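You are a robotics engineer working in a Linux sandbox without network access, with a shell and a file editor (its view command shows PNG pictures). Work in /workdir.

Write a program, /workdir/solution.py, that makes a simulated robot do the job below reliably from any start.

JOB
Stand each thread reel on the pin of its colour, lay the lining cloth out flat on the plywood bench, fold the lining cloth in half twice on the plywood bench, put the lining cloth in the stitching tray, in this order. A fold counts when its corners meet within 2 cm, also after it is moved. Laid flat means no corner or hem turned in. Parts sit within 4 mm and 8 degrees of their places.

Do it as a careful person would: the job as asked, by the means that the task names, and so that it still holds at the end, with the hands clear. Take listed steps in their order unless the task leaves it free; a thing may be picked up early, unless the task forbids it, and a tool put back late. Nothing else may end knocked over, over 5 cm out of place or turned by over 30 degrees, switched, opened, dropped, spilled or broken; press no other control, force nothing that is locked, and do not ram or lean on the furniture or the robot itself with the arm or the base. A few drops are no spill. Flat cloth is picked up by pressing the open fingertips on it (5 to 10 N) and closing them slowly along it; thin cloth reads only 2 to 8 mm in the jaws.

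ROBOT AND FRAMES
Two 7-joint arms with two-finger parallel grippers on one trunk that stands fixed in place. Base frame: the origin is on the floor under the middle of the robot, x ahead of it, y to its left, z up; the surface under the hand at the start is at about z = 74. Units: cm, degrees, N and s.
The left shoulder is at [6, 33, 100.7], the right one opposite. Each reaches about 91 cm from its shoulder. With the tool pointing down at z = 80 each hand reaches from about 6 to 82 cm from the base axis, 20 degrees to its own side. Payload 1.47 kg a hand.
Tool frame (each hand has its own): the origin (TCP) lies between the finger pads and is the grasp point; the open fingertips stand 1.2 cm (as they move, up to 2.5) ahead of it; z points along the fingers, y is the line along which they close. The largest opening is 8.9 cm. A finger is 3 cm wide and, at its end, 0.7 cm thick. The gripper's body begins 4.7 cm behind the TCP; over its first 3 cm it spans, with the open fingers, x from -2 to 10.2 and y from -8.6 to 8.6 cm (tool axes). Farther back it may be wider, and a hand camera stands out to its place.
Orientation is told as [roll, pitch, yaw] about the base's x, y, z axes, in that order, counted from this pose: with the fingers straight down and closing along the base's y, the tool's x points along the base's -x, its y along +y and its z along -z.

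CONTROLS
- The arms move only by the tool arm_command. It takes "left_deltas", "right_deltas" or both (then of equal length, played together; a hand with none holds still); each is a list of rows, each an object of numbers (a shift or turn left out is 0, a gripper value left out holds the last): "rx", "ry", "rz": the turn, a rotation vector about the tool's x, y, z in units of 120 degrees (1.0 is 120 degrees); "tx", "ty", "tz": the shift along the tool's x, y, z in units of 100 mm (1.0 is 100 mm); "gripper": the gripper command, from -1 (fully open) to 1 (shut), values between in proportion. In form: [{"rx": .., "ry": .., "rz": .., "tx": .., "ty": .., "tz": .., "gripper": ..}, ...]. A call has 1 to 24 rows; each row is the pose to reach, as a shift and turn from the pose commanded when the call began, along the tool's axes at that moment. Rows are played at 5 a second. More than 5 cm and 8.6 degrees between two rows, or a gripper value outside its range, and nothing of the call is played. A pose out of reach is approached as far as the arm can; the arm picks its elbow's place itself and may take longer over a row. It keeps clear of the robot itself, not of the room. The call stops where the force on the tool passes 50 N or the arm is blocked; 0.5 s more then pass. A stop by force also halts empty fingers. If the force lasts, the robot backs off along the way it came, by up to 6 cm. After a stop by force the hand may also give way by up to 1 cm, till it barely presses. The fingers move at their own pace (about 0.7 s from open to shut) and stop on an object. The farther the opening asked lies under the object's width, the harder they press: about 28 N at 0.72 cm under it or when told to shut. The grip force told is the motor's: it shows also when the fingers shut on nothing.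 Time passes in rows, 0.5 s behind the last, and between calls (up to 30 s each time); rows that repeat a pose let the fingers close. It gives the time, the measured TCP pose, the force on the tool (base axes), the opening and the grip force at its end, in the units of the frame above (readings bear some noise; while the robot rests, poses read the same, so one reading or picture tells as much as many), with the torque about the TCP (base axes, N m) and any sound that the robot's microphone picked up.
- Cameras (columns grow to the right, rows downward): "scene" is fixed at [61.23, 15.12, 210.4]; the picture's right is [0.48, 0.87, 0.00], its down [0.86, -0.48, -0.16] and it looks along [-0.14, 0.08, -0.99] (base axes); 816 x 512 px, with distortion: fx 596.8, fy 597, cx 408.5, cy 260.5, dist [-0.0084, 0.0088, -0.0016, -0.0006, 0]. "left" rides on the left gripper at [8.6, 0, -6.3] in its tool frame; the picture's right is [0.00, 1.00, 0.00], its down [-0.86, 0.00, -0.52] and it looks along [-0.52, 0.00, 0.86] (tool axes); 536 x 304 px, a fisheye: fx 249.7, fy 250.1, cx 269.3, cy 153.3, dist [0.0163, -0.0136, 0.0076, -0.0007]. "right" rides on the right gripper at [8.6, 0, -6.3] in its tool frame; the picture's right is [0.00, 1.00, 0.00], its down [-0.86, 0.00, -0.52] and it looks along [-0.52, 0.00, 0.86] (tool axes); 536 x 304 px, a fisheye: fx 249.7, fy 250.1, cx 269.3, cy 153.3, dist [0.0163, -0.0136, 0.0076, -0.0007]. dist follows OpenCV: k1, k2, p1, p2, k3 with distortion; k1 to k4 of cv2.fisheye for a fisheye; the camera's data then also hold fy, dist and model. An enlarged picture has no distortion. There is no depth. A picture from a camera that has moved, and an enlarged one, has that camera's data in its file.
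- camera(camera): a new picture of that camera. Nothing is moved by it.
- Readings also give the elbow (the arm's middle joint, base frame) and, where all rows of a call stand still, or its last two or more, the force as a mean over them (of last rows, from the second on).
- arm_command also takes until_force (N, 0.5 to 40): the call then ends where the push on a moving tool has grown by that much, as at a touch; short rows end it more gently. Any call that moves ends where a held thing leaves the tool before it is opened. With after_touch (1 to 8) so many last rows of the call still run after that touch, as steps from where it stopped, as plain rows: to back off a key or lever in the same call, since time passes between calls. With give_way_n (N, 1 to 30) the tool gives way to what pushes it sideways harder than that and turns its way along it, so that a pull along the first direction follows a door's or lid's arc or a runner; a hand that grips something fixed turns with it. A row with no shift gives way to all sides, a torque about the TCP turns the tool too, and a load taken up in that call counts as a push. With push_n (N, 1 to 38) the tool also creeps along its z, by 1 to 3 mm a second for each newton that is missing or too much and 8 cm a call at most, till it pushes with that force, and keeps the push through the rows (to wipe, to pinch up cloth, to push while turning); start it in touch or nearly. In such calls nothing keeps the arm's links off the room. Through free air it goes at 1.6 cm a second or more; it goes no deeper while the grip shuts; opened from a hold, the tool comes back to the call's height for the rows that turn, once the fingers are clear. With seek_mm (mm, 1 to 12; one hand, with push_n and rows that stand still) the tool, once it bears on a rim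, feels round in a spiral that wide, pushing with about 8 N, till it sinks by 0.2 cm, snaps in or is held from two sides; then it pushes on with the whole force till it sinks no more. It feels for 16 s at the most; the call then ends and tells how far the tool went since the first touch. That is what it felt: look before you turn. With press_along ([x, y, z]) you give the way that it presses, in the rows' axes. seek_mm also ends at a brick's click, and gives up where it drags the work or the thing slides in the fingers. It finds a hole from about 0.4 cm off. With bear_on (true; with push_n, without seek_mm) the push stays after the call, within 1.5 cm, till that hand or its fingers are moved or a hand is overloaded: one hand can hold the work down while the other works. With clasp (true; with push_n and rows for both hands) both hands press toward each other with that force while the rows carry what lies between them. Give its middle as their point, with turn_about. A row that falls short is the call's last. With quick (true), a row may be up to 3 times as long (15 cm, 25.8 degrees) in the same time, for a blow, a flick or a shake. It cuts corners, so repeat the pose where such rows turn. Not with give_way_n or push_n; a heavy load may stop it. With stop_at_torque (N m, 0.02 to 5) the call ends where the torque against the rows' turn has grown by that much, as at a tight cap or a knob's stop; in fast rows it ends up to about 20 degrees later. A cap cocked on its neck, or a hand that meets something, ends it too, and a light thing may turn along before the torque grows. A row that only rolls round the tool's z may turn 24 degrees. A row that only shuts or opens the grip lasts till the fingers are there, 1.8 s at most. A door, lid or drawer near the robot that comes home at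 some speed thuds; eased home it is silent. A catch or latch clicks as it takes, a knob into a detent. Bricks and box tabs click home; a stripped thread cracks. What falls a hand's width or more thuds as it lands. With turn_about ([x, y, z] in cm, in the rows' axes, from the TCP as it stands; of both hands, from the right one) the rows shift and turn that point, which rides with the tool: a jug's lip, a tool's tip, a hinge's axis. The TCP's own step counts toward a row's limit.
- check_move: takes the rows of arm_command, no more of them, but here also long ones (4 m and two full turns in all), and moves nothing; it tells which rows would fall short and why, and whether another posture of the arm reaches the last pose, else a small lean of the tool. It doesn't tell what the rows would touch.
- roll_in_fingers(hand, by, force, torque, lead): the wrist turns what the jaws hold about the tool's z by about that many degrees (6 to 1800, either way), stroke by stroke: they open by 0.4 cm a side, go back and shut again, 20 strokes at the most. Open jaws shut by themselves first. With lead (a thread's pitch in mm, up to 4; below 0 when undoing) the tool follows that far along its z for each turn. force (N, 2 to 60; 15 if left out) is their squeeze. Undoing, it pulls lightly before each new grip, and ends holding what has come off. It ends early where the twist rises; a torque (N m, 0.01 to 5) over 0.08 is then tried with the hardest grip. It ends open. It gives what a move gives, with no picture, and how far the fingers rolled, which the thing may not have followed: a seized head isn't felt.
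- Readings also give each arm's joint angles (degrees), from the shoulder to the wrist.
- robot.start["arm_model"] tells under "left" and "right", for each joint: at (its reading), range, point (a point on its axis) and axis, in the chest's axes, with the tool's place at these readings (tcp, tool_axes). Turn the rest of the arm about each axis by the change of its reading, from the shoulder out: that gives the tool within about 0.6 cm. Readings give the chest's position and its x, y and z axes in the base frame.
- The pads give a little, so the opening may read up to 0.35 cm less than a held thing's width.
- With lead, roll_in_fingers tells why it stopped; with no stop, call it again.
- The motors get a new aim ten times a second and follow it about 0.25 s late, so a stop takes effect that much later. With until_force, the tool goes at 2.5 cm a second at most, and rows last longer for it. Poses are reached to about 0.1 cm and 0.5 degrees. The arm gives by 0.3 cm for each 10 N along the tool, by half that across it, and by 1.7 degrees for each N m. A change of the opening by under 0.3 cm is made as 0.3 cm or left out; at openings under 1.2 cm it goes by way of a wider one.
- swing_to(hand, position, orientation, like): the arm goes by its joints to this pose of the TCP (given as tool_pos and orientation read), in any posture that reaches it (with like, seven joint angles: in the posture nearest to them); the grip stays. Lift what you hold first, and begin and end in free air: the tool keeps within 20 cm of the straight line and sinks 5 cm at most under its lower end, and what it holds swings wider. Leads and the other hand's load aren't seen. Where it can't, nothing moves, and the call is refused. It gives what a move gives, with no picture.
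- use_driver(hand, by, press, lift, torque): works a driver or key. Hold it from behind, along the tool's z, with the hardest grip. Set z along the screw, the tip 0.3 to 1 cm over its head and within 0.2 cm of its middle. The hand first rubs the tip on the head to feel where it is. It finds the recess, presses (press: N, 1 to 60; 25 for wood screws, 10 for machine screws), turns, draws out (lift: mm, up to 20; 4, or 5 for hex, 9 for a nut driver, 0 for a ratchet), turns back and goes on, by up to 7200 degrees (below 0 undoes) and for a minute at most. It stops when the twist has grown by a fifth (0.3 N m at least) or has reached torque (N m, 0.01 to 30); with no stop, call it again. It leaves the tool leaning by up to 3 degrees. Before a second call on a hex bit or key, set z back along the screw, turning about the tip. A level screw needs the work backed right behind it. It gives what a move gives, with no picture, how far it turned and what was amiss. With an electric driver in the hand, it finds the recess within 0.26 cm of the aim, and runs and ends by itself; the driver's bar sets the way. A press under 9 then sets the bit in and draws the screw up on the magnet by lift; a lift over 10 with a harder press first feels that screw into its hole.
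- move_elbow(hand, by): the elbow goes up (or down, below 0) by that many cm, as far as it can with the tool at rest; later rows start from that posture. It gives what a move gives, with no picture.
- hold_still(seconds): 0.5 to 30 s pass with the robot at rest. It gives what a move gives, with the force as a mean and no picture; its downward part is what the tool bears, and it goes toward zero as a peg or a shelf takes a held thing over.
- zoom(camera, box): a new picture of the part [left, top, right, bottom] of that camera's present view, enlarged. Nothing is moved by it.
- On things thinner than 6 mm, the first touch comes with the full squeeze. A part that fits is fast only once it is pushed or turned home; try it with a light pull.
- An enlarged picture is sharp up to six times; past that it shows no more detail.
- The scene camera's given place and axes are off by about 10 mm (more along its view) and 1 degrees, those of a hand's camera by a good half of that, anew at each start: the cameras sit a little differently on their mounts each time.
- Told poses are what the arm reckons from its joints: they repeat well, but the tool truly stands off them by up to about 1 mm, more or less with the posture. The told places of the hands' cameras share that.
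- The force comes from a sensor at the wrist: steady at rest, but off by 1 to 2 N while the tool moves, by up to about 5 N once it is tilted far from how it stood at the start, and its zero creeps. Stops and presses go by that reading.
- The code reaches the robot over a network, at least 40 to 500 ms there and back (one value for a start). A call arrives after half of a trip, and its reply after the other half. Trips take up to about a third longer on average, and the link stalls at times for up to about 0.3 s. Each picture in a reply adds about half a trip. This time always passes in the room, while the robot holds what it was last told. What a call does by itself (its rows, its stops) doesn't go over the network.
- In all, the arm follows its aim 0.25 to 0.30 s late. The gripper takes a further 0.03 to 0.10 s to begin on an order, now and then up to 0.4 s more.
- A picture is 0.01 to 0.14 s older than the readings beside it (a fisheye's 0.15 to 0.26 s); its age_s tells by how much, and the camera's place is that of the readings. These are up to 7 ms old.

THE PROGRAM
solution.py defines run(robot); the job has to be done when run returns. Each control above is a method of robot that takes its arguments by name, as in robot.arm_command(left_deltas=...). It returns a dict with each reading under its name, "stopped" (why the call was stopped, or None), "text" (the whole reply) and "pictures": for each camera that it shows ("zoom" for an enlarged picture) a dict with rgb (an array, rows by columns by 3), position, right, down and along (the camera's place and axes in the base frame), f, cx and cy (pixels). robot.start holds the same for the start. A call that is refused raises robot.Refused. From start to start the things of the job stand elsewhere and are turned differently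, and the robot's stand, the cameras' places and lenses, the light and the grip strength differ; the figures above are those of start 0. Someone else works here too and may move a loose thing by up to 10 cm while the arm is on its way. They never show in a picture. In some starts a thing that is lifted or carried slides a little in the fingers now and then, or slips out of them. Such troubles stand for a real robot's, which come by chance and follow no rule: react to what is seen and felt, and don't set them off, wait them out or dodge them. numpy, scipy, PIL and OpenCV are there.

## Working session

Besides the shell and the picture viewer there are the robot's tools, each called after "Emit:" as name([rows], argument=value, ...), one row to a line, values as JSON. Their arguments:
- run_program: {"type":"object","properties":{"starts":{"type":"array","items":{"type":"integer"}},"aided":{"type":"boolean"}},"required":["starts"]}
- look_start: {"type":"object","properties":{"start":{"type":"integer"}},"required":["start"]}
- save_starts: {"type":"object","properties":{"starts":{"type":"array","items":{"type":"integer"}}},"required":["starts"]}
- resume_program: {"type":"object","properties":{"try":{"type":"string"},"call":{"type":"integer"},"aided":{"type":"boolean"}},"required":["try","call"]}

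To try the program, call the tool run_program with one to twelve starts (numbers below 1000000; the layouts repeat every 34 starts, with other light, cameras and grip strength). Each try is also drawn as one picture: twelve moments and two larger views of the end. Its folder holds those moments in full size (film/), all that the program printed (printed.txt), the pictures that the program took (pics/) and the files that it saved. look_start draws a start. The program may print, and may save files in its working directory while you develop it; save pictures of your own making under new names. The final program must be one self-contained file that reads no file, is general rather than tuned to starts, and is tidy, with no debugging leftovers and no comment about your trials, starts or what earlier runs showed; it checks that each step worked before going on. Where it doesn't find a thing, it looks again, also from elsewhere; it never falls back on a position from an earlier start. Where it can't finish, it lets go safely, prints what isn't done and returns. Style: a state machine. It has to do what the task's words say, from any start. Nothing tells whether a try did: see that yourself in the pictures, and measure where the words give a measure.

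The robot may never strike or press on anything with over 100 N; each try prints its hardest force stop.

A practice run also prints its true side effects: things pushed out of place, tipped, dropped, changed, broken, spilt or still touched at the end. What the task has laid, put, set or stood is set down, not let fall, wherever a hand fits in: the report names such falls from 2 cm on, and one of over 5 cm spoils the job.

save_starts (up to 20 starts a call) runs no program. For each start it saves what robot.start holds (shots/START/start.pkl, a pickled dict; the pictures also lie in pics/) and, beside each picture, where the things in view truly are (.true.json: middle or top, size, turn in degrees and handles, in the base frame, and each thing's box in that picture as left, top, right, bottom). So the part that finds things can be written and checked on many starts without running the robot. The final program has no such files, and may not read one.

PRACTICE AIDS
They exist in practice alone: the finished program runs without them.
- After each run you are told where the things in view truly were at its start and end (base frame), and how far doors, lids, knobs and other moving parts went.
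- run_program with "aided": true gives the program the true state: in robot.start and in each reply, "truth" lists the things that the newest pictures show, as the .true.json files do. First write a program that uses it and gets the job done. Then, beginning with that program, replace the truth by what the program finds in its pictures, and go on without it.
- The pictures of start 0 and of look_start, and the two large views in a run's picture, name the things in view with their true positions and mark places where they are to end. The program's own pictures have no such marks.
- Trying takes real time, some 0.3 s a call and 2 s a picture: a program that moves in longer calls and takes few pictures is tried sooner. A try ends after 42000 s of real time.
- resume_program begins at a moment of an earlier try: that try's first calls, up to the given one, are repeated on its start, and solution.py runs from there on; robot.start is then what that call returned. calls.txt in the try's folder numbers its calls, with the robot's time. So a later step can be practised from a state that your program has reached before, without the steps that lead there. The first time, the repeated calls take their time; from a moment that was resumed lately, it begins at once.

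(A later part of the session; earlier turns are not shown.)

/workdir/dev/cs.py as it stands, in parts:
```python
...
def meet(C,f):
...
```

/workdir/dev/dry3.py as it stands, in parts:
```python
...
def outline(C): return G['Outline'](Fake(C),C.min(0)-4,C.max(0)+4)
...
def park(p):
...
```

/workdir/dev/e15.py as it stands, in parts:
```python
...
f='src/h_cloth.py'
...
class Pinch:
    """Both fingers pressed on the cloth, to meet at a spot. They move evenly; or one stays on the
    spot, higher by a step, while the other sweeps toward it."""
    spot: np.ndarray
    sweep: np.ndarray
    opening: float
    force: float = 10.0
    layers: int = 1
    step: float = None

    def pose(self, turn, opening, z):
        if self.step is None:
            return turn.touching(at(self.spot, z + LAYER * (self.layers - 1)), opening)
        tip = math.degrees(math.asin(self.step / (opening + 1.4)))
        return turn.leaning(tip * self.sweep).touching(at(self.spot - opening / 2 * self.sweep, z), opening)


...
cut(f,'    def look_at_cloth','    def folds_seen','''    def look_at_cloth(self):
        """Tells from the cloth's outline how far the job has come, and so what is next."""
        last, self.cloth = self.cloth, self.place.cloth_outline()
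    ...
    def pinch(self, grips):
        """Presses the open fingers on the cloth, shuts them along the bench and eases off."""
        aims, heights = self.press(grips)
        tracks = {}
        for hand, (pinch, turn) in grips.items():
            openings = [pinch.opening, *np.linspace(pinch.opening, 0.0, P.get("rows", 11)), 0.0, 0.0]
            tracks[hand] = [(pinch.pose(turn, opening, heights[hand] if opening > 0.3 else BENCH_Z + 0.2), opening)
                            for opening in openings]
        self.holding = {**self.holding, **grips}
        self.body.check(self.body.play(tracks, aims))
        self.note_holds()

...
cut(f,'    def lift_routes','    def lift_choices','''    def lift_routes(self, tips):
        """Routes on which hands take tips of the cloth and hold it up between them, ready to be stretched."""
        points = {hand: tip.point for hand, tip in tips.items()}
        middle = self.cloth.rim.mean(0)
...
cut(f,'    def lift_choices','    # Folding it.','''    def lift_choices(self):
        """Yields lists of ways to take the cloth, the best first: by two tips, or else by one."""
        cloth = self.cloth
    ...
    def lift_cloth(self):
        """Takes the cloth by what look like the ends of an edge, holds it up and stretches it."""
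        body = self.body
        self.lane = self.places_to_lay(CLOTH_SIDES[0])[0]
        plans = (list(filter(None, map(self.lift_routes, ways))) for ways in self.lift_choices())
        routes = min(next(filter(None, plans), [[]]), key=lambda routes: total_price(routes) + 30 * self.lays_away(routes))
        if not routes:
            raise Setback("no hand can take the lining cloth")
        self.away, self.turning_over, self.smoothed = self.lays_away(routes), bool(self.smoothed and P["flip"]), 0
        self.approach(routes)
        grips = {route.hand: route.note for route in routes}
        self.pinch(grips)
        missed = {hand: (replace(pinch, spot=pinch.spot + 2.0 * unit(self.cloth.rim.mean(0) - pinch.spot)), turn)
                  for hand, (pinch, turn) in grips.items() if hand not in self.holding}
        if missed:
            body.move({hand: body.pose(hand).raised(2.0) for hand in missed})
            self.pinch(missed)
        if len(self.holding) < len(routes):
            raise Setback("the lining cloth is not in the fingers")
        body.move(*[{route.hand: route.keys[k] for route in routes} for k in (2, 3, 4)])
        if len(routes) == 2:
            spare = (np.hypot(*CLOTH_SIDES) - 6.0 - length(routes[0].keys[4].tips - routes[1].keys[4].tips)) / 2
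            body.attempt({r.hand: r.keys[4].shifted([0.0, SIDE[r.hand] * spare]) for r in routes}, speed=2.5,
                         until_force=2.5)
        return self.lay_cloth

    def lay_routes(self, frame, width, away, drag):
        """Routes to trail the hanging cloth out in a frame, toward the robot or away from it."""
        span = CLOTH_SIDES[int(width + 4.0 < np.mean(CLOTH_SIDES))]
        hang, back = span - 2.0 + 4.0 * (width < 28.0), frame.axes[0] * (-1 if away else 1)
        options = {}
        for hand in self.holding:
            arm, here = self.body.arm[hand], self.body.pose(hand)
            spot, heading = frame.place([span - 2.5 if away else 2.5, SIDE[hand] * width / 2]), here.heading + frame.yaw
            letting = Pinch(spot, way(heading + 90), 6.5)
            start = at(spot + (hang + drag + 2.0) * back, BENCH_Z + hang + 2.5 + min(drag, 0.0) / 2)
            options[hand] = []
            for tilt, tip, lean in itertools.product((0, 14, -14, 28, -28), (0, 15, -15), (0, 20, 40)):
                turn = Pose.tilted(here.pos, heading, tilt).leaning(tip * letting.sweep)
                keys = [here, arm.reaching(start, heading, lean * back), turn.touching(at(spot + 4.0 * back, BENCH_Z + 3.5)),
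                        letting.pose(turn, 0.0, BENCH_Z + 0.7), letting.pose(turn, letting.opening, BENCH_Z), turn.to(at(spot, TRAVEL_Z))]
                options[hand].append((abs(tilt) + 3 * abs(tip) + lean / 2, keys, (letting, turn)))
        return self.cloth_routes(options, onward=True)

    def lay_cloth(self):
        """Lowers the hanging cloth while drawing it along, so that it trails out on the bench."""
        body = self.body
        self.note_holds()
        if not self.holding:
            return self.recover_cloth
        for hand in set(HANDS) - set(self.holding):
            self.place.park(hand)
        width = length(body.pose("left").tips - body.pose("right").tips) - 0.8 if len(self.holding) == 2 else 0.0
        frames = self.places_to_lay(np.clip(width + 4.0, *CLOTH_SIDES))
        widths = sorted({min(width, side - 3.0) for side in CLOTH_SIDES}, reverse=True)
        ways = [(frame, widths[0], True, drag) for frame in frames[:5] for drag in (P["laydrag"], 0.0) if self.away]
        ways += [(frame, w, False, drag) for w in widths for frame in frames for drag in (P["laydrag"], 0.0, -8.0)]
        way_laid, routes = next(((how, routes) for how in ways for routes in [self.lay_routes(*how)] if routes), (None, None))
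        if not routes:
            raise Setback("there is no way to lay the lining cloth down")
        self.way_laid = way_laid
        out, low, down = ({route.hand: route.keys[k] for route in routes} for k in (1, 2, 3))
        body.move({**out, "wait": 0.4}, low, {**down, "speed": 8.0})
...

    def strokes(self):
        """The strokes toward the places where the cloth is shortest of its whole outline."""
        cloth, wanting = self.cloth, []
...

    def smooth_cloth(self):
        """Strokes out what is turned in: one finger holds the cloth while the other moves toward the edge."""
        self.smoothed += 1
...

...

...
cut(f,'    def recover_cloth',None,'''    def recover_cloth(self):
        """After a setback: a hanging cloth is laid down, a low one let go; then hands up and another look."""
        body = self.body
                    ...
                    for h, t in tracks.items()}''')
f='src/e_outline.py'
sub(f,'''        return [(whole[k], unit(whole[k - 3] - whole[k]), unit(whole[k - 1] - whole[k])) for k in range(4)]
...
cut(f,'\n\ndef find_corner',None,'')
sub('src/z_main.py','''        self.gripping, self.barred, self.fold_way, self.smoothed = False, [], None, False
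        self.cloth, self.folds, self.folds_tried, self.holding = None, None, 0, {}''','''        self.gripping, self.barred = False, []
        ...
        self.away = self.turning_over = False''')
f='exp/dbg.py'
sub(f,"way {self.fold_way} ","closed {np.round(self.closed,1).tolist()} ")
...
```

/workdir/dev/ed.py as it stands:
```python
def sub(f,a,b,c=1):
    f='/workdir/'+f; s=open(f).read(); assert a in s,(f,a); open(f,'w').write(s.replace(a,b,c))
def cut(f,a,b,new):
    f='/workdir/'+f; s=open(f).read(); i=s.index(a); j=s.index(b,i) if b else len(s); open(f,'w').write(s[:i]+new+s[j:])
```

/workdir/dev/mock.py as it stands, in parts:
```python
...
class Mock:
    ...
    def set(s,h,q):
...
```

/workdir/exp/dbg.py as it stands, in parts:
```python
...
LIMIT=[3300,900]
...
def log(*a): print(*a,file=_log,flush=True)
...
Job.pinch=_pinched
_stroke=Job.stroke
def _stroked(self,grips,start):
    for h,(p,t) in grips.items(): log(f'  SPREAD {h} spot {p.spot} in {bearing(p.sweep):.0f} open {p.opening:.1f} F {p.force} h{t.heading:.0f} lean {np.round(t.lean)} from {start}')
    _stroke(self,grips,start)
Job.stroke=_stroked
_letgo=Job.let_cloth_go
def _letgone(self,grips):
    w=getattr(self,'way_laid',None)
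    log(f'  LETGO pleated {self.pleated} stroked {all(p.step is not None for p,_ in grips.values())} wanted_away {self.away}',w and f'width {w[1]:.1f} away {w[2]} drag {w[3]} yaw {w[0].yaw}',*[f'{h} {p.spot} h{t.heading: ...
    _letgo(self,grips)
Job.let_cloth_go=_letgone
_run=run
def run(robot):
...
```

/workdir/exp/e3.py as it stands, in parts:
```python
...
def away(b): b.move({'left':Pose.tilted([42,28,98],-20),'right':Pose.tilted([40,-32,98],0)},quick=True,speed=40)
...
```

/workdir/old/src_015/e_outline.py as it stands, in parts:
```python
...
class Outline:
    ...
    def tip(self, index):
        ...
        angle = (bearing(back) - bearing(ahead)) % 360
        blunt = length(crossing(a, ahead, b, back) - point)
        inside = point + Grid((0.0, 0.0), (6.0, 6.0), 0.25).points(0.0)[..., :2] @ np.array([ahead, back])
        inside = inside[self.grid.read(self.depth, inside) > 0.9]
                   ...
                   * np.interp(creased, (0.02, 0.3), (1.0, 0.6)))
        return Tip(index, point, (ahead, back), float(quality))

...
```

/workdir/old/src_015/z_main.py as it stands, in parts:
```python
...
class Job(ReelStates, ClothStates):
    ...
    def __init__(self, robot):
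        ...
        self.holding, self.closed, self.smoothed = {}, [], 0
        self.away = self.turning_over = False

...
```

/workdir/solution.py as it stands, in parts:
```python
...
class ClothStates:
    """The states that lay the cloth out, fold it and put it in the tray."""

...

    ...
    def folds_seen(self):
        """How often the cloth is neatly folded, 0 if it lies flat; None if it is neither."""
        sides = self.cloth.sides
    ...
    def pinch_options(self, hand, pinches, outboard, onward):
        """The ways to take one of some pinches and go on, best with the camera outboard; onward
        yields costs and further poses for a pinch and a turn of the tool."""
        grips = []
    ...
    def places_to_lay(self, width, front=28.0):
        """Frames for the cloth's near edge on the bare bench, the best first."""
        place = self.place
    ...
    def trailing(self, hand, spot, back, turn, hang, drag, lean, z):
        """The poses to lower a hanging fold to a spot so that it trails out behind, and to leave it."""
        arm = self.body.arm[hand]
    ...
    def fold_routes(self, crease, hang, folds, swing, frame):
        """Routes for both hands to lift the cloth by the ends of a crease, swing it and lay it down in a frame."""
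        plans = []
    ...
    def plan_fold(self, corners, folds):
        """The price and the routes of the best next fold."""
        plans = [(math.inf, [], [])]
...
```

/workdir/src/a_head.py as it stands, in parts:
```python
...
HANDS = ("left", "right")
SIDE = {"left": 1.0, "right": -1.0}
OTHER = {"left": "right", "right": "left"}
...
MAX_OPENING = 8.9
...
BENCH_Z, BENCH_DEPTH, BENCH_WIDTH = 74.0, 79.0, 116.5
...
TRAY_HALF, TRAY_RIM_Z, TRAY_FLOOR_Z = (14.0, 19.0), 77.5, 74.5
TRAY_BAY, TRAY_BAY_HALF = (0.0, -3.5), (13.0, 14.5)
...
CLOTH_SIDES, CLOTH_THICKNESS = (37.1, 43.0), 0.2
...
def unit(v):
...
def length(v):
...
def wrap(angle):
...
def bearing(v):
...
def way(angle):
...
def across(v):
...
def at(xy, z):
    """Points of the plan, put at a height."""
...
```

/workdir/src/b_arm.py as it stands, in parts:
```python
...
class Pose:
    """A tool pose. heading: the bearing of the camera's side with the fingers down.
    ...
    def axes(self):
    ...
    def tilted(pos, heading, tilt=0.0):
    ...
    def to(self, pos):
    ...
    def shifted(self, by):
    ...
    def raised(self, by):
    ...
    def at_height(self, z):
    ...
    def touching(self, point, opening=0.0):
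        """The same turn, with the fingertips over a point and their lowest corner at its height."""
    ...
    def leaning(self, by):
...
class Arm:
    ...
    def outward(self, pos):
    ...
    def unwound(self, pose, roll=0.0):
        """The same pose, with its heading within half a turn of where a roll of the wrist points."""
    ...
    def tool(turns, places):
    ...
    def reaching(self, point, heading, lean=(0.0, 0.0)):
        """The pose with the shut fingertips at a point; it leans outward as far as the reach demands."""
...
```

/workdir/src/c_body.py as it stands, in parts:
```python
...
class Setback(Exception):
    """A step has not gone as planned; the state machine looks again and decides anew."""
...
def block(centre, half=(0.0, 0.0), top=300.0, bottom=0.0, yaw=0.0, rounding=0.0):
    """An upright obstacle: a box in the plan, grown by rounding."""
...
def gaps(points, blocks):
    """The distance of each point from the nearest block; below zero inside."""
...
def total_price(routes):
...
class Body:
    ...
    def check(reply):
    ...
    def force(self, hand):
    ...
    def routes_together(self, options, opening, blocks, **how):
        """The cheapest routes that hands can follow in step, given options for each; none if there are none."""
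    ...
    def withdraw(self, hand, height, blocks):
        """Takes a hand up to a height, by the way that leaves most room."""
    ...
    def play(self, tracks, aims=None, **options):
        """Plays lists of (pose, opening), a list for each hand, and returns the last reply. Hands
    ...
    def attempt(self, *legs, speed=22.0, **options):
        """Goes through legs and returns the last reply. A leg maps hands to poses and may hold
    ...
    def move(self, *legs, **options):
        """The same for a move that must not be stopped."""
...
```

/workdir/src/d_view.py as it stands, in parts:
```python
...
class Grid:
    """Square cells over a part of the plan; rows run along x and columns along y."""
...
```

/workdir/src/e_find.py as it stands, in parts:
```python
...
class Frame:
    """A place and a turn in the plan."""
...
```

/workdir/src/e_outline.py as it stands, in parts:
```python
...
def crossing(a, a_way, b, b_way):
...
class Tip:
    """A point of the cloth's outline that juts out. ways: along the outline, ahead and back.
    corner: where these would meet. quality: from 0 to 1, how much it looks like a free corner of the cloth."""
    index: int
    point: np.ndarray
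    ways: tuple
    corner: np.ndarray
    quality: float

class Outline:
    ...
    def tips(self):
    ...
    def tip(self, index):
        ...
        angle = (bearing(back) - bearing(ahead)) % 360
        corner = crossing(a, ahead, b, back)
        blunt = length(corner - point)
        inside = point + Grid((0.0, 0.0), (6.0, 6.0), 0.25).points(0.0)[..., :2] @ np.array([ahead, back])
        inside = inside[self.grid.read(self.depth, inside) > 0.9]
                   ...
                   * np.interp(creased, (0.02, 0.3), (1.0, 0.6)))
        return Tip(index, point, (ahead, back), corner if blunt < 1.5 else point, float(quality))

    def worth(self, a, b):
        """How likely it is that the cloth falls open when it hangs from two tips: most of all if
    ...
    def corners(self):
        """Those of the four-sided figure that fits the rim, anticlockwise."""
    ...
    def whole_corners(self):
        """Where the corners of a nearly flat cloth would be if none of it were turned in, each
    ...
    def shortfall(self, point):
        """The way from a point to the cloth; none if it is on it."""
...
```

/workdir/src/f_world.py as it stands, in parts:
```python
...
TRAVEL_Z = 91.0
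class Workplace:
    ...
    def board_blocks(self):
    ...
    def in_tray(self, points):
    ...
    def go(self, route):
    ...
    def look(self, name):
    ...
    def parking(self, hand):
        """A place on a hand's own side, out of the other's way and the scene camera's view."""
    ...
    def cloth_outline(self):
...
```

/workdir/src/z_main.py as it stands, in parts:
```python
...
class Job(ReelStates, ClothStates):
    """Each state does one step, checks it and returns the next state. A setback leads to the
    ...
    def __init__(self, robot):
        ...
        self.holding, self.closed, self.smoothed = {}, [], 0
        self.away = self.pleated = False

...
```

```bash
cd /workdir; cp -r src old/src_015; cat > src/h_cloth.py <<'E'


# ---------------------------------------------------------------- states: the cloth

PINCH_OPENING, STROKE_START = 5.5, 2.2
ARM_GIVE = 0.035  # cm for each newton
LAYER = 0.1  # cm of pressed cloth
CLOTH_AREA = CLOTH_SIDES[0] * CLOTH_SIDES[1]
P = dict(opening=(5.0, 8.7), force=(10.0, 12.0), lean=(20.0, 20.0), drag=((6.0, 2.0), (6.0, 2.0)), inset=(2.0, 2.3), tilt=(0, 18),
         sweep=False, carry=2, carrydepth=3.0, carrystep=0.3, rim=True, laydrag=(6.0, 3.0), step=-0.05,
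         ridge=True, margin=1.75, pleat=4.0, ridgeinset=1.3, topple=True, flat=1.1)


@dataclass(frozen=True)
class Pinch:
    """Both fingers pressed on the cloth, to meet at a spot. They move evenly; or one stays on the
    spot, higher by a step, while the other sweeps toward it."""
    spot: np.ndarray
    sweep: np.ndarray
    opening: float
    force: float = 10.0
    layers: int = 1
    step: float = None

    def pose(self, turn, opening, z):
        if self.step is None:
            return turn.touching(at(self.spot, z + LAYER * (self.layers - 1)), opening)
        tip = math.degrees(math.asin(self.step / (max(opening, 2.0) + 1.4)))
        return turn.leaning(tip * self.sweep).touching(at(self.spot - opening / 2 * self.sweep, z + LAYER * (self.layers - 1)), opening)


def trail(hang, first, last):
    """Runs and heights by which a hanging cloth is laid down: it is dragged when its hem first
    touches, so that this trails, and again at last."""
    touch = hang + first + last
    return [(touch + 1.5, hang + 1.5), (touch - 1.5, hang - 1.5), (touch - 1.5 - first, hang - 3.5), (last + 3.0, 2.5), (0.0, 0.0)]


class ClothStates:
    """The states that lay the cloth out, fold it and put it in the tray."""

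    def begin_cloth(self):
        self.place.heap = []
        self.fallback = self.recover_cloth
        return self.look_at_cloth

    def look_at_cloth(self):
        """Tells from the cloth's outline how far the job has come, and so what is next."""
        last, self.cloth = self.cloth, self.place.cloth_outline()
        self.folds = self.folds_seen()
        if self.folds is None or self.folds > len(self.closed):
            self.folds, self.closed = None, []
            gain = self.cloth.area - (last.area if last else 0.0)
            if self.nearly_flat() and (not self.smoothed or self.smoothed < 3 and gain > 8.0):
                return self.smooth_cloth
            self.tries["stuck"] = 0 if gain > 0.04 * self.cloth.area else self.tries["stuck"] + 1
            return self.lift_cloth
        self.closed = self.closed[:self.folds]
        if self.folds < 2:
            return self.fold_cloth
        return None if self.place.in_tray(self.cloth.rim) else self.carry_cloth

    def folds_seen(self):
        """How often the cloth is neatly folded, 0 if it lies flat; None if it is neither."""
        sides = self.cloth.sides
        for halved in itertools.product((0, 1), (0, 1)):
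            folds = sum(halved)
            wanted = np.tile(np.divide(CLOTH_SIDES, np.exp2(halved)), 2)
            off = min(np.abs(np.roll(sides, k) - wanted).max() for k in (0, 1))
            if max(off, self.cloth.unevenness) < (P["flat"], 2.5, 3.5)[folds]:
                return folds
        return None

    def nearly_flat(self):
        return self.cloth.area > 0.88 * CLOTH_AREA and self.cloth.unevenness < 4.0

    def cloth_routes(self, options, **how):
        if not all(options.values()):
            return []
        if len(options) == 1:
            how["other"] = self.place.parking(OTHER[next(iter(options))]).postures
        return self.body.routes_together(options, PINCH_OPENING, self.place.blocks(), **how)

    def pinch_options(self, hand, pinches, outboard, onward, inboard_tilt=0):
        """The ways to take one of some pinches and go on, best with the camera outboard; onward
        yields costs and further poses for a pinch and a turn of the tool."""
        grips = []
        for (rank, pinch), side, more in itertools.product(enumerate(pinches), (90, -90), (0, 7, -7, 16, -16, 28, -28, 42, -42)):
            heading = bearing(pinch.sweep) + side
            camera_in = way(heading) @ outboard < 0
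            turn = self.body.arm[hand].unwound(Pose.tilted(at(pinch.spot, BENCH_Z), heading, more + inboard_tilt * (2 * camera_in - 1)))
            grip = pinch.pose(turn, pinch.opening, BENCH_Z)
            grips.append((abs(more) + 40 * rank + 10 * camera_in, [grip.at_height(TRAVEL_Z), grip], (pinch, turn)))
        clear = [route.keys for route in self.body.routes(hand, grips, PINCH_OPENING, self.place.blocks()) if route.room > 0]
        grips = sorted((grip for grip in grips if any(grip[1] is keys for keys in clear)), key=lambda grip: grip[0])
        return [(cost + more, keys + poses, note) for cost, keys, note in grips[:9] for more, poses in onward(*note)]

    def approach(self, routes):
        for hand in set(HANDS) - {route.hand for route in routes}:
            self.place.park(hand)
        for route in sorted(routes, key=lambda route: -route.keys[0].pos[0]):
            self.place.go(route)
        self.body.move({**{route.hand: route.keys[1].raised(7.0) for route in routes},
                        "open": {route.hand: route.note[0].opening for route in routes}})

    def press(self, grips, openings):
        """Puts the fingers down on the cloth. grips: for each hand a pinch and the turn of the
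        tool. Returns the poses aimed at, and the height to which each hand has to go for its force."""
        body = self.body

        def poses(z):
            return {hand: pinch.pose(turn, openings[hand], z) for hand, (pinch, turn) in grips.items()}

        free = {hand: body.force(hand)[2] for hand in grips}
        over = [{**poses(BENCH_Z + 1.8), "speed": 10.0, "open": openings}] * any(body.pose(h).tips[2] > BENCH_Z + 3.0 for h in grips)
        body.move(*over, {**poses(BENCH_Z), "speed": 4.0})
        return poses(BENCH_Z), {
            hand: BENCH_Z + ARM_GIVE * np.clip(body.force(hand)[2] - free[hand] - pinch.force, -20.0, 10.0 * (pinch.step is None))
            for hand, (pinch, _) in grips.items()}

    def pinch(self, grips):
        """Presses the open fingers on the cloth, shuts them along the bench and eases off."""
        aims, heights = self.press(grips, {hand: pinch.opening for hand, (pinch, _) in grips.items()})
        count = round(4 + 1.4 * max(pinch.opening for pinch, _ in grips.values()))
        tracks = {}
        for hand, (pinch, turn) in grips.items():
            openings = [pinch.opening, *np.linspace(pinch.opening, 0.0, count), 0.0, 0.0]
            tracks[hand] = [(pinch.pose(turn, opening, heights[hand] if opening > 0.3 else BENCH_Z + 0.2), opening)
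                            for opening in openings]
        self.holding = {**self.holding, **grips}
        self.body.check(self.body.play(tracks, aims))
        self.note_holds()

    def note_holds(self):
        self.holding = {hand: grip for hand, grip in self.holding.items() if self.body.opening(hand) > 0.05}

    def stroke(self, grips, start):
        """Presses the fingers on the cloth, opens them along the bench from an opening on and takes them up."""
        aims, heights = self.press(grips, dict.fromkeys(grips, start))
        tracks = {}
        for hand, (pinch, turn) in grips.items():
            z = heights[hand]
            steps = [(start, z)] + [(opening, z) for opening in np.linspace(max(start, 1.3), pinch.opening, 9)]
            steps += [(pinch.opening, height) for height in (z, z + 1.0, *np.linspace(z + 4.0, TRAVEL_Z - 2.0, 4))]
            tracks[hand] = [(pinch.pose(turn, opening, height), opening) for opening, height in steps]
        self.holding = {}
        self.body.check(self.body.play(tracks, aims))

    # Laying it out.

    def places_to_lay(self, width, front=28.0):
        """Frames for the cloth's near edge on the bare bench, the best first."""
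        place = self.place
        depth = CLOTH_SIDES[int(width < np.mean(CLOTH_SIDES))]
        shape = Grid((0.0, -0.5), (1.01, 0.51), 1 / 16).points(0.0)[..., :2].reshape(-1, 2) * [depth, width]
        frames = [Frame(place.corner + [ahead, aside], turn) for ahead in (3.0, 5.5, 8.0, 11.0)
                  for aside in np.arange(45.0, 95.0) for turn in range(-20, 21, 4)]
        blocks = [block(place.tray.centre, TRAY_HALF, yaw=place.tray.yaw, rounding=1.0), *place.board_blocks()]
        points = np.array([frame.place(shape) for frame in frames])
        free = gaps(at(points, BENCH_Z - 30.0), blocks).min(1)
        nearest = points[..., 0].min(1)
        cost = (4 * np.maximum(2.5 - free, 0) - 0.3 * np.minimum(free, 6.0) + 6 * np.maximum(place.corner[0] + 2.5 - nearest, 0)
                + 0.3 * np.abs(nearest - front) + np.array([abs(f.yaw) / 5 + abs(f.centre[1]) / 10 for f in frames]))
        best = []
        for k in np.argsort(cost)[:400]:
            if all(length(frames[k].centre - f.centre) + abs(frames[k].yaw - f.yaw) / 4 > 2.4 for f in best):
                best.append(frames[k])
        return best[:14]

    def lift_routes(self, tips, pleated):
        """Routes on which hands take tips of the cloth and hold it up between them, ready to be
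        stretched. They sweep its hem up, or gather pleats that run in from the hem."""
        points = {hand: tip.point for hand, tip in tips.items()}
        middle = self.cloth.rim.mean(0)
        chords = {hand: points.get(OTHER[hand], middle) - points[hand] for hand in tips}
        overhang = P["margin"] + P["pleat"] if pleated else 2.0
        width = np.clip(length(chords["left"]) - 2 * overhang - 1.0, 17.0, 30.0) if len(tips) == 2 else 0.0
        hang = self.lane.place([26.0, 0.0])
        options = {}
        for hand, tip in tips.items():
            toward = 1 if (tip.ways[0] - tip.ways[1]) @ chords[hand] > 0 else -1
            along = tip.ways[toward < 0]
            swing = wrap(-90 * SIDE[hand] - bearing(chords[hand])) + wrap(bearing(chords[hand]) - bearing(along))
            end = hang + [0.0, SIDE[hand] * width / 2]
            turned = width / 2 * unit(unit(-chords[hand]) + [0.0, SIDE[hand]])
            midway = (np.mean(list(points.values()), 0) + hang) / 2 + turned

            def onward(pinch, turn, arm=self.body.arm[hand], swing=swing * (width > 0), midway=midway, end=end):
                for lean in (0.0, 25.0):
                    yield lean / 5, [turn.touching(at(pinch.spot, BENCH_Z + 9.0)),
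                                     arm.reaching(at(midway, 102.0), turn.heading + swing / 2, lean * way(arm.outward(midway))),
                                     arm.reaching(at(end, 122.0), turn.heading + swing, lean * way(arm.outward(end)))]

            inward, halving = toward * across(along), unit(np.add(*tip.ways))
            pinches = [Pinch(tip.point + (2.0 + skew / 40) * along + 4.0 * inward, way(skew) @ [inward, along], PINCH_OPENING, step=0.0)
                       for skew in (0.0, 40.0)]
            if pleated:
                pinches = [Pinch(tip.corner + overhang * along + P["ridgeinset"] * inward, along, P["pleat"], step=0.0)]
            options[hand] = self.pinch_options(hand, pinches, -halving, onward)
        return self.cloth_routes(options)

    def lays_away(self, routes):
        """Whether the cloth is to be trailed away from the robot, to keep its upper side up."""
        if len(routes) < 2 or self.cloth.area < 0.6 * CLOTH_AREA:
            return False
        spots = {route.hand: route.note[0].spot for route in routes}
        return (self.cloth.rim.mean(0) - spots["right"]) @ across(spots["left"] - spots["right"]) > 0

    def lift_choices(self):
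        """Yields lists of ways to take the cloth, the best first: by two tips, or else by one."""
        cloth = self.cloth
        pairs = [pair for pair in itertools.combinations(cloth.tips, 2) if length(pair[0].point - pair[1].point) > 17]
        pairs.sort(key=lambda pair: -cloth.worth(*pair))
        stuck = self.tries["stuck"] % 4 if cloth.area < 0.8 * CLOTH_AREA else 0
        for pair in pairs[stuck // 2:8] if stuck < 3 else []:
            hem = cloth.area > 0.6 * CLOTH_AREA and length(pair[0].point - pair[1].point) > 30.0 and cloth.worth(*pair) > 1.0
            for pleated in (True, False) if hem and P["ridge"] else (False,):
                yield [dict(zip(HANDS, pair)), dict(zip(HANDS, pair[::-1]))], pleated
        for tip in sorted(cloth.tips, key=lambda tip: -tip.quality):
            yield [{hand: tip} for hand in HANDS], False

    def lift_cloth(self):
        """Takes the cloth by what look like the ends of an edge, holds it up and stretches it."""
        body = self.body
        self.lane = self.places_to_lay(CLOTH_SIDES[0])[0]
        for ways, self.pleated in self.lift_choices():
            plans = [routes for tips in ways for routes in [self.lift_routes(tips, self.pleated)] if routes]
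            if plans:
                break
        else:
            raise Setback("no hand can take the lining cloth")
        routes = min(plans, key=lambda routes: total_price(routes) + 30 * self.lays_away(routes))
        self.away, self.smoothed = self.lays_away(routes), 0
        self.approach(routes)
        grips = {route.hand: route.note for route in routes}
        self.pinch(grips)
        missed = {hand: (replace(pinch, spot=pinch.spot + 2.0 * unit(self.cloth.rim.mean(0) - pinch.spot)), turn)
                  for hand, (pinch, turn) in grips.items() if hand not in self.holding}
        if missed:
            body.move({hand: body.pose(hand).raised(4.0) for hand in missed})
            self.pinch(missed)
        if len(self.holding) < len(routes):
            raise Setback("the lining cloth is not in the fingers")
        body.move(*[{route.hand: route.keys[k] for route in routes} for k in (2, 3, 4)])
        if len(routes) == 2:
            spare = (np.hypot(*CLOTH_SIDES) - 6.0 - length(routes[0].keys[4].tips - routes[1].keys[4].tips)) / 2
            body.attempt({r.hand: r.keys[4].shifted([0.0, SIDE[r.hand] * spare]) for r in routes}, speed=2.5,
                         until_force=2.5)
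        return self.lay_cloth

    @property
    def overhang(self):
        """How much of the held hem lies beyond each hand."""
        return P["margin"] + P["pleat"] if self.pleated else 2.0

    def lay_routes(self, frame, width, away, drags):
        """Routes to trail the hanging cloth out in a frame, toward the robot or away from it."""
        hem = width + 2 * self.overhang
        span, inset = CLOTH_SIDES[int(hem < np.mean(CLOTH_SIDES))], P["ridgeinset"] if self.pleated else 3.0
        back = frame.axes[0] * (-1 if away else 1)
        *high, low, _ = trail(span - 3.0 + 4.0 * (hem < 32.0), *drags)
        options = {}
        for hand, (pinch, first_turn) in self.holding.items():
            arm, here = self.body.arm[hand], self.body.pose(hand)
            spot, heading = frame.place([span - inset if away else inset, SIDE[hand] * width / 2]), here.heading + frame.yaw
            sweep = way(bearing(pinch.sweep) + heading - first_turn.heading)
            letting = Pinch(spot, sweep, 6.5)
            if self.pleated:
                letting = Pinch(spot, sweep, pinch.opening + 1.5, 6.0, step=0.0)
            elif P["topple"] and all(way(bearing(p.sweep) + self.body.pose(h).heading - t.heading) @ back > 0.5 for h, (p, t) in self.holding.items()):
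                letting = Pinch(spot + 3.6 * sweep, sweep, 8.7, 6.0, step=P["step"])
            options[hand] = []
            for tilt, tip, lean in itertools.product((0, 14, -14, 28, -28), (0, 15, -15), (0, 20, 40)):
                turn = Pose.tilted(here.pos, heading, tilt).leaning(tip * sweep)
                keys = [here, *[arm.reaching(at(spot + run * back, BENCH_Z + height + 0.7), heading, lean * back) for run, height in high],
                        turn.touching(at(spot + low[0] * back, BENCH_Z + low[1] + 0.7)), turn.touching(at(spot, BENCH_Z + 0.7)),
                        letting.pose(turn, letting.opening, BENCH_Z), turn.to(at(spot, TRAVEL_Z))]
                options[hand].append((abs(tilt) + 3 * abs(tip) + lean / 2, keys, (letting, turn)))
        return self.cloth_routes(options, onward=True)

    def lay_cloth(self):
        """Lowers the hanging cloth while drawing it along, so that it trails out on the bench."""
        body = self.body
        self.note_holds()
        if not self.holding:
            return self.recover_cloth
        for hand in set(HANDS) - set(self.holding):
            self.place.park(hand)
        width = length(body.pose("left").tips - body.pose("right").tips) - 0.8 if len(self.holding) == 2 else 0.0
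        frames = self.places_to_lay(np.clip(width + 2 * self.overhang, *CLOTH_SIDES))
        widths = sorted({min(width, side + 1.0 - 2 * self.overhang) for side in CLOTH_SIDES}, reverse=True)
        drags = (P["laydrag"], (4.0, 0.0))
        ways = [(frame, widths[0], True, drag) for frame in frames[:8] for drag in drags if self.away]
        ways += [(frame, w, False, drag) for w in widths for frame in frames for drag in (*drags, (0.0, -6.0))]
        way_laid, routes = next(((how, routes) for how in ways for routes in [self.lay_routes(*how)] if routes), (None, None))
        if not routes:
            raise Setback("there is no way to lay the lining cloth down")
        self.way_laid = way_laid
        out, *lowering, down = ({route.hand: route.keys[k] for route in routes} for k in range(1, 6))
        body.move({**out, "wait": 0.6, "speed": 22.0}, *lowering, {**down, "speed": 8.0}, speed=16.0)
        self.let_cloth_go({route.hand: route.note for route in routes})
        return self.look_at_cloth

    def let_cloth_go(self, grips):
        """Opens the fingers on the bench so that what they held is spread, and takes them up."""
        def leg(opening, z, **more):
            return {**{hand: pinch.pose(turn, opening, z) for hand, (pinch, turn) in grips.items()},
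                    "open": dict.fromkeys(grips, opening), **more}

        if self.pleated:
            return self.stroke(grips, 0.0)
        if all(pinch.step is not None for pinch, _ in grips.values()):
            self.body.move({"open": dict.fromkeys(grips, STROKE_START), "wait": 0.4}, leg(STROKE_START, BENCH_Z + 0.6, speed=4.0))
            return self.stroke(grips, STROKE_START)
        self.body.move(*[leg(opening, BENCH_Z + 0.7, speed=3.0) for opening in np.linspace(STROKE_START, 6.5, 5)],
                       leg(6.5, BENCH_Z + 3.0, speed=8.0), leg(6.5, TRAVEL_Z - 2.0))
        self.holding = {}

    def strokes(self):
        """The strokes toward the places where the cloth is shortest of its whole outline."""
        cloth, wanting = self.cloth, []
        for corner, ahead, back, side in cloth.whole_corners():
            near = cloth.shortfall(corner)
            inward = unit(max(near @ ahead, 0.3) * ahead + max(near @ back, 0.3) * back)
            aside = sum(1.5 * max(1 - 1.414 * (inward @ edge), 0.0) * edge for edge in (ahead, back))
            wanting.append((length(near) + 0.6, corner + aside, inward, length(near)))
            for point in corner + np.linspace(7.0, side - 7.0, 9)[:, None] * ahead:
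                short = length(cloth.shortfall(point))
                wanting.append((short, point, across(ahead), short))
        strokes = []
        for need, point, inward, short in sorted(wanting, key=lambda want: -want[0]):
            opening = min(2 * short + 4.5, MAX_OPENING)
            if need > 1.3 and all(length(point - s.spot + s.opening * s.sweep) > 13.0 for s in strokes):
                strokes.append(Pinch(point + opening * inward, inward, opening, 7.0, step=P["step"]))
        return strokes[:4]

    def smooth_cloth(self):
        """Strokes out what is turned in: one finger holds the cloth while the other moves toward the edge."""
        self.smoothed += 1
        for stroke in sorted(self.strokes(), key=lambda stroke: stroke.spot[1]):
            def onward(pinch, turn):
                yield 0.0, [pinch.pose(turn, STROKE_START, BENCH_Z)]

            plans = [self.cloth_routes({hand: self.pinch_options(hand, [stroke], 0 * stroke.sweep, onward)}) for hand in HANDS]
            for route in sorted(itertools.chain(*plans), key=lambda route: route.price)[:1]:
                self.place.park(OTHER[route.hand])
                self.place.go(route)
                self.stroke({route.hand: route.note}, STROKE_START)
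        return self.look_at_cloth

    # Folding it.

    def trailing(self, hand, spot, back, turn, hang, drags, lean, z):
        """The poses to lower a hanging fold to a spot so that it trails out behind, and to leave it."""
        arm = self.body.arm[hand]
        poses = [arm.reaching(at(spot + run * back, z + height), turn.heading, turn.lean + (height < 3.0) * lean * back)
                 for run, height in trail(hang, *drags)]
        opened = poses[-1].touching(at(spot - 1.0 * back, z), 3.5)
        return poses + [opened, opened.at_height(TRAVEL_Z)]

    def fold_routes(self, crease, half, folds, swing, frame):
        """Routes for both hands to lift the cloth by the ends of a crease, swing it and lay it down in a frame."""
        plans = []
        middle, back, opening = crease.mean(0), frame.axes[0], P["opening"][folds]
        hang = half - opening / 2
        for hands in (HANDS, HANDS[::-1]):
            options = {}
            for hand, end in zip(hands, crease):
                outboard, sweep = unit(end - middle), across(unit(crease[1] - crease[0]))
                pinch = Pinch(end - P["inset"][folds] * outboard, sweep, opening, P["force"][folds], 2 ** folds)
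                spot = frame.centre + opening / 2 * back + Frame(np.zeros(2), swing).place(pinch.spot - middle)
                if folds and P["sweep"]:
                    pinch = replace(pinch, spot=pinch.spot + opening / 2 * sweep, step=0.0)

                def onward(pinch, turn, hand=hand, spot=spot):
                    up = self.body.arm[hand].reaching(at(pinch.spot, BENCH_Z + hang + 2.5), turn.heading, turn.lean)
                    for lean in (P["lean"][folds], 0.0, -15.0):
                        yield abs(lean - P["lean"][folds]), [up] + self.trailing(
                            hand, spot, back, turn.turned(swing, turn.pos), hang, P["drag"][folds], lean, BENCH_Z + 0.5 * 2 ** folds)

                options[hand] = self.pinch_options(hand, [pinch], outboard, onward, P["tilt"][folds])
            plans.append(self.cloth_routes(options))
        return min(filter(None, plans), key=total_price, default=[])

    def plan_fold(self, corners, folds):
        """The price and the routes of the best next fold."""
        plans = [(math.inf, [], [])]
        sides = length(np.roll(corners, -1, 0) - corners)
        middles = (np.roll(corners, -1, 0) + corners) / 2
        home = self.places_to_lay(CLOTH_SIDES[0])[0].place([16.0, 0.0])
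        for k in [np.argmax(sides[:2] + sides[2:])] if folds else (0, 1):
            crease, half = middles[k::2], sides[k::2].mean() / 2
            for swing, sign in itertools.product((0.0, 35.0, -35.0, 70.0, -70.0), (1, -1)):
                yaw = bearing(crease[1] - crease[0]) + swing + 90 * sign
                frame = Frame(home - (half / 2 + 2.0 * folds) * way(yaw), yaw)
                if min(plan[0] for plan in plans) < abs(swing) * 1.5:
                    continue
                routes = self.fold_routes(crease, half, folds, swing, frame)
                if routes:
                    reach = length(crease[1] - crease[0]) / 2
                    laid = frame.place([(0.0, -reach), (half, -reach), (half, reach), (0.0, reach)])
                    closed = [Frame(np.zeros(2), swing).place(side) for side in self.closed] + [-way(yaw)]
                    then = self.plan_carry(laid, closed)[0] / 2 if folds else 0.0
                    plans.append((total_price(routes) + abs(swing) / 3 + min(then, 150) + 25 * (half < 20.0 and not folds), routes, closed))
        return min(plans, key=lambda plan: plan[0])

    def put_fold_down(self, routes):
        body = self.body
        *hung, touch, drag, low, down, opened, clear = ({route.hand: route.keys[k] for route in routes}
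                                                        for k in range(2, len(routes[0].keys)))
        body.move(*hung, {"wait": 0.6}, speed=14.0)
        body.move(touch, drag, low, {**down, "speed": 6.0}, speed=10.0)
        body.move({**opened, "open": dict.fromkeys(opened, 3.5), "speed": 3.0, "wait": 0.2}, clear)
        self.holding = {}
        return self.look_at_cloth

    def fold_cloth(self):
        body = self.body
        _, routes, closed = self.plan_fold(self.cloth.corners, self.folds)
        self.tries["pinches"] += 1
        if not routes or self.tries["pinches"] > 4:
            self.tries["pinches"] = 0
            return self.lift_cloth
        self.approach(routes)
        grips = {route.hand: route.note for route in routes}
        self.pinch(grips)
        if len(self.holding) < 2 or self.folds and not all(self.single[h] + 0.065 < body.opening(h) < 0.9 for h in HANDS):
            self.stroke(grips, 0.0)
            return self.look_at_cloth
        self.single = {hand: min(body.opening(hand), 0.22) for hand in HANDS}
        self.closed, self.tries["pinches"] = closed, 0
        return self.put_fold_down(routes)

    # Putting it away.

    def carry_routes(self, spots, inward, span, quarter, skew):
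        """Routes for hands to take the folded cloth at spots near its last fold and trail it into
        the tray, coming from one of the tray's sides."""
        tray, middle = self.place.tray, np.mean(list(spots.values()), 0)
        back, hang = way(tray.yaw + 90 * quarter + skew), span - P["carrydepth"]
        swing, spare = wrap(bearing(back) - bearing(inward)), 2 * TRAY_BAY_HALF[quarter % 2] - span
        lead = min(2.5 + abs(skew) / 8, spare / 2)
        goal = tray.place(TRAY_BAY) + (P["carrydepth"] + lead - TRAY_BAY_HALF[quarter % 2]) * back
        drags = (6.0, 3.0) if P["rim"] and quarter != 1 else (spare - lead - 2.0, 0.0)
        options = {}
        for hand, spot in spots.items():
            aside = Frame(np.zeros(2), swing).place(spot - middle)

            def onward(pinch, turn, hand=hand, end=goal + aside):
                arm, turned = self.body.arm[hand], turn.turned(swing, turn.pos)
                for lean in (20.0, 0.0):
                    laying = self.trailing(hand, end, back, turned, hang, drags, lean, TRAY_FLOOR_Z + 1.0)
                    yield (20.0 - lean) / 4 + length(np.subtract(laying[-1].lean, turned.lean) - lean * back), [
                        turn.touching(at(pinch.spot + 0.3 * hang * inward, BENCH_Z + 0.7 * hang)),
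                        arm.reaching(at(pinch.spot + 0.5 * hang * inward, 84.0 + hang), turn.heading, turn.lean),
                        arm.reaching(at(laying[0].tips, 84.0 + hang), turned.heading, turned.lean), *laying]

            pinch = Pinch(spot, inward, P["carrydepth"] + 2.5, step=P["carrystep"])
            options[hand] = self.pinch_options(hand, [pinch], unit(spot - middle), onward, 7 * (len(spots) - 1))
        return self.cloth_routes(options)

    def plan_carry(self, corners, closed):
        """The price and the routes of the best way to put the folded cloth in the tray: by both ends
        of its last fold, or else by the middle."""
        middles = (np.roll(corners, -1, 0) + corners) / 2
        k = np.argmax(middles @ closed[-1])
        along, span = unit(corners[k - 3] - corners[k]), length(middles[k - 2] - middles[k])
        inward = across(along)
        ends = np.array([corners[k] + 2.0 * along, corners[k - 3] - 2.0 * along]) + P["carrydepth"] * inward
        swings = sorted((abs(wrap(self.place.tray.yaw + 90 * quarter + skew - bearing(inward))) / 6 + abs(skew), quarter, skew)
                        for quarter in range(4) for skew in (0, 12, -12))
        holds = [[dict(zip(hands, ends)) for hands in (HANDS, HANDS[::-1])], [{hand: ends.mean(0)} for hand in HANDS]]
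        for rank, ways in enumerate(holds[::1 if P["carry"] == 2 else -1]):
            best = (math.inf, [])
            for (cost, quarter, skew), spots in itertools.product(swings, ways):
                if cost + 25 < best[0]:
                    routes = self.carry_routes(spots, inward, span, quarter, skew)
                    if routes and cost + total_price(routes) < best[0]:
                        best = (cost + total_price(routes), routes)
            if best[1]:
                return best[0] + 150 * rank, best[1]
        return math.inf, []

    def carry_cloth(self):
        routes = self.plan_carry(self.cloth.corners, self.closed)[1]
        if not routes:
            return self.lift_cloth
        self.approach(routes)
        self.pinch({route.hand: route.note for route in routes})
        if len(self.holding) < len(routes):
            raise Setback("the lining cloth is not in the fingers")
        return self.put_fold_down(routes)

    def recover_cloth(self):
        """After a setback: a hanging cloth is laid down, a low one let go; then hands up and another look."""
        body = self.body
        self.note_holds()
        self.tries["hanging"] += 1
        if any(body.pose(hand).pos[2] > TRAVEL_Z for hand in self.holding) and self.tries["hanging"] % 3:
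            return self.lay_cloth
        if self.holding:
            body.attempt({hand: body.pose(hand).at_height(BENCH_Z + 4.0) for hand in self.holding}, until_force=8)
        body.move({"open": dict.fromkeys(HANDS, PINCH_OPENING), "wait": 0.6})
        self.holding = {}
        for hand in HANDS:
            body.withdraw(hand, TRAVEL_Z, self.place.blocks())
        return self.look_at_cloth
E
python - <<'E'
import sys; sys.path.insert(0,'dev')
from ed import *
sub('src/e_outline.py','''    """A point of the cloth's outline that juts out. ways: along the outline, ahead and back.
    quality''','''    """A point of the cloth's outline that juts out. ways: along the outline, ahead and back.
    corner: where these would meet. quality''')
sub('src/e_outline.py','''    ways: tuple
    quality''','''    ways: tuple
    corner: np.ndarray
    quality''')
sub('src/e_outline.py','''        blunt = length(crossing(a, ahead, b, back) - point)
''','''        corner = crossing(a, ahead, b, back)
        blunt = length(corner - point)
''')
sub('src/e_outline.py','Tip(index, point, (ahead, back), float(quality))','Tip(index, point, (ahead, back), corner if blunt < 1.5 else point, float(quality))')
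sub('src/z_main.py','self.away = self.turning_over = False','self.away = self.pleated = False')
cut('exp/dbg.py','_stroke=Job.stroke','_run=run','''_stroke=Job.stroke
def _stroked(self,grips,start):
    for h,(p,t) in grips.items(): log(f'  SPREAD {h} spot {p.spot} in {bearing(p.sweep):.0f} open {p.opening:.1f} F {p.force} h{t.heading:.0f} lean {np.round(t.lean)} from {start}')
    _stroke(self,grips,start)
Job.stroke=_stroked
_letgo=Job.let_cloth_go
def _letgone(self,grips):
    w=getattr(self,'way_laid',None)
    log(f'  LETGO pleated {self.pleated} stroked {all(p.step is not None for p,_ in grips.values())} wanted_away {self.away}',w and f'width {w[1]:.1f} away {w[2]} drag {w[3]} yaw {w[0].yaw}',*[f'{h} {p.spot} h{t.heading:.0f} l{np.round(t.lean)}' for h,(p,t) in grips.items()])
    _letgo(self,grips)
Job.let_cloth_go=_letgone
''')
E
cat > exp/x6.py <<'E'

LIMIT[:]=[3900,3000]
_rng=np.random.default_rng()
_c=lambda *a:a[_rng.integers(len(a))]
_lifts=[0]
def draw():
    c=_c; dr=lambda:c((4.,0.),(8.,0.),(4.,5.))
    mp=c((1.75,4.),(1.75,2.6),(3.2,3.),(1.1,3.))
    P.update(opening=(5.,8.7),force=(10.,c(10.,16.)),drag=(dr(),dr()),inset=(2.,2.3),tilt=(0,c(7,18)),sweep=c(False,True),carry=c(2,2,1),carrydepth=c(2.5,3.5),carrystep=c(.3,.5),
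             rim=c(True,False),laydrag=c((5.,0.),(6.,4.)),ridge=c(True,True,True,False),margin=mp[0],pleat=mp[1],ridgeinset=c(.9,1.5),topple=c(True,True,False),flat=1.1 if _lifts[0]<4 else 2.2)
    log('PARAM',P)
draw()
_look=Job.look_at_cloth
def _look2(self):
    n=_look(self)
    if n is None: log('DONE'); self.closed,self.smoothed,n=[],0,self.lift_cloth
    if n==self.lift_cloth: _lifts[0]+=1
    if self.folds==1: _lifts[0]=0
    draw()
    return n
_look2.__name__='look_at_cloth'
Job.look_at_cloth=_look2
MOST_SECONDS=9000
E
cat dev/dry.py | head -70
```

```text
"""runs solution.py's fold state on a kinematic mock with a fake flat cloth"""
from mock import *
import mock
os.makedirs('/workdir/tmp/dry',exist_ok=True); os.chdir('/workdir/tmp/dry')
G={'__name__':'__main__'}; exec(compile(open('/workdir/solution.py').read(),'solution.py','exec'),G)
class M(Mock):
    def reply(s): return {**s.r,'text':'','pictures':{}}
    def swing_to(s,**a): Mock.swing_to(s,**a); s.fix(); return s.reply()
    def fix(s):
        for k,v in s.r.items():
            if isinstance(v,np.ndarray): s.r[k]=v.tolist()
    def hold_still(s,seconds): return s.reply()
    def camera(s,camera): return {**s.reply(),'pictures':s.start['pictures']}
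    def arm_command(s,**a):
        for h in HANDS:
            q=np.array([s.r[h+'_joint angles']],float); arm=s.arm[h]; p,A=arm.tool(*arm.links(q))
            for r in a.get(h+'_deltas',[]):
                for _ in range(6): q,_m=arm.step_toward(q,p+A@(10*np.array([r['tx'],r['ty'],r['tz']])),A@turning(120*np.array([r['rx'],r['ry'],r['rz']])))
                if 'gripper' in r: s.r[h+'_width']=max(s.held,(1-r['gripper'])*4.45)
            s.set(h,q[0])
        s.fix(); return s.reply()
def dry_job(n,held=.2):
    m=M(n); m.held=held; j=G['Job'](m); p=j.place; _,_,q=true_job(n)
    p.tray,p.board,p.seated=q.tray,q.board,set(COLOURS); p.corner=np.array(thing(m.T,'plywood bench')[0]['top'][:2])-[39.5,58.25];p.doubt=0
    f=j.places_to_lay(37.1)[0]; C=at(f.place([[0,18.5],[0,-18.5],[43,-18.5],[43,18.5]]),74.1)
    m.r['truth']=[dict(name='lining cloth',own_corners=C.tolist(),lies_open=1,top_z=74.3)]
    return m,j,p,C
if __name__=='__main__':
    m,j,p,C=dry_job(1); print(j.fold_cloth()); print(open('trials.jsonl').read()[:900])
```

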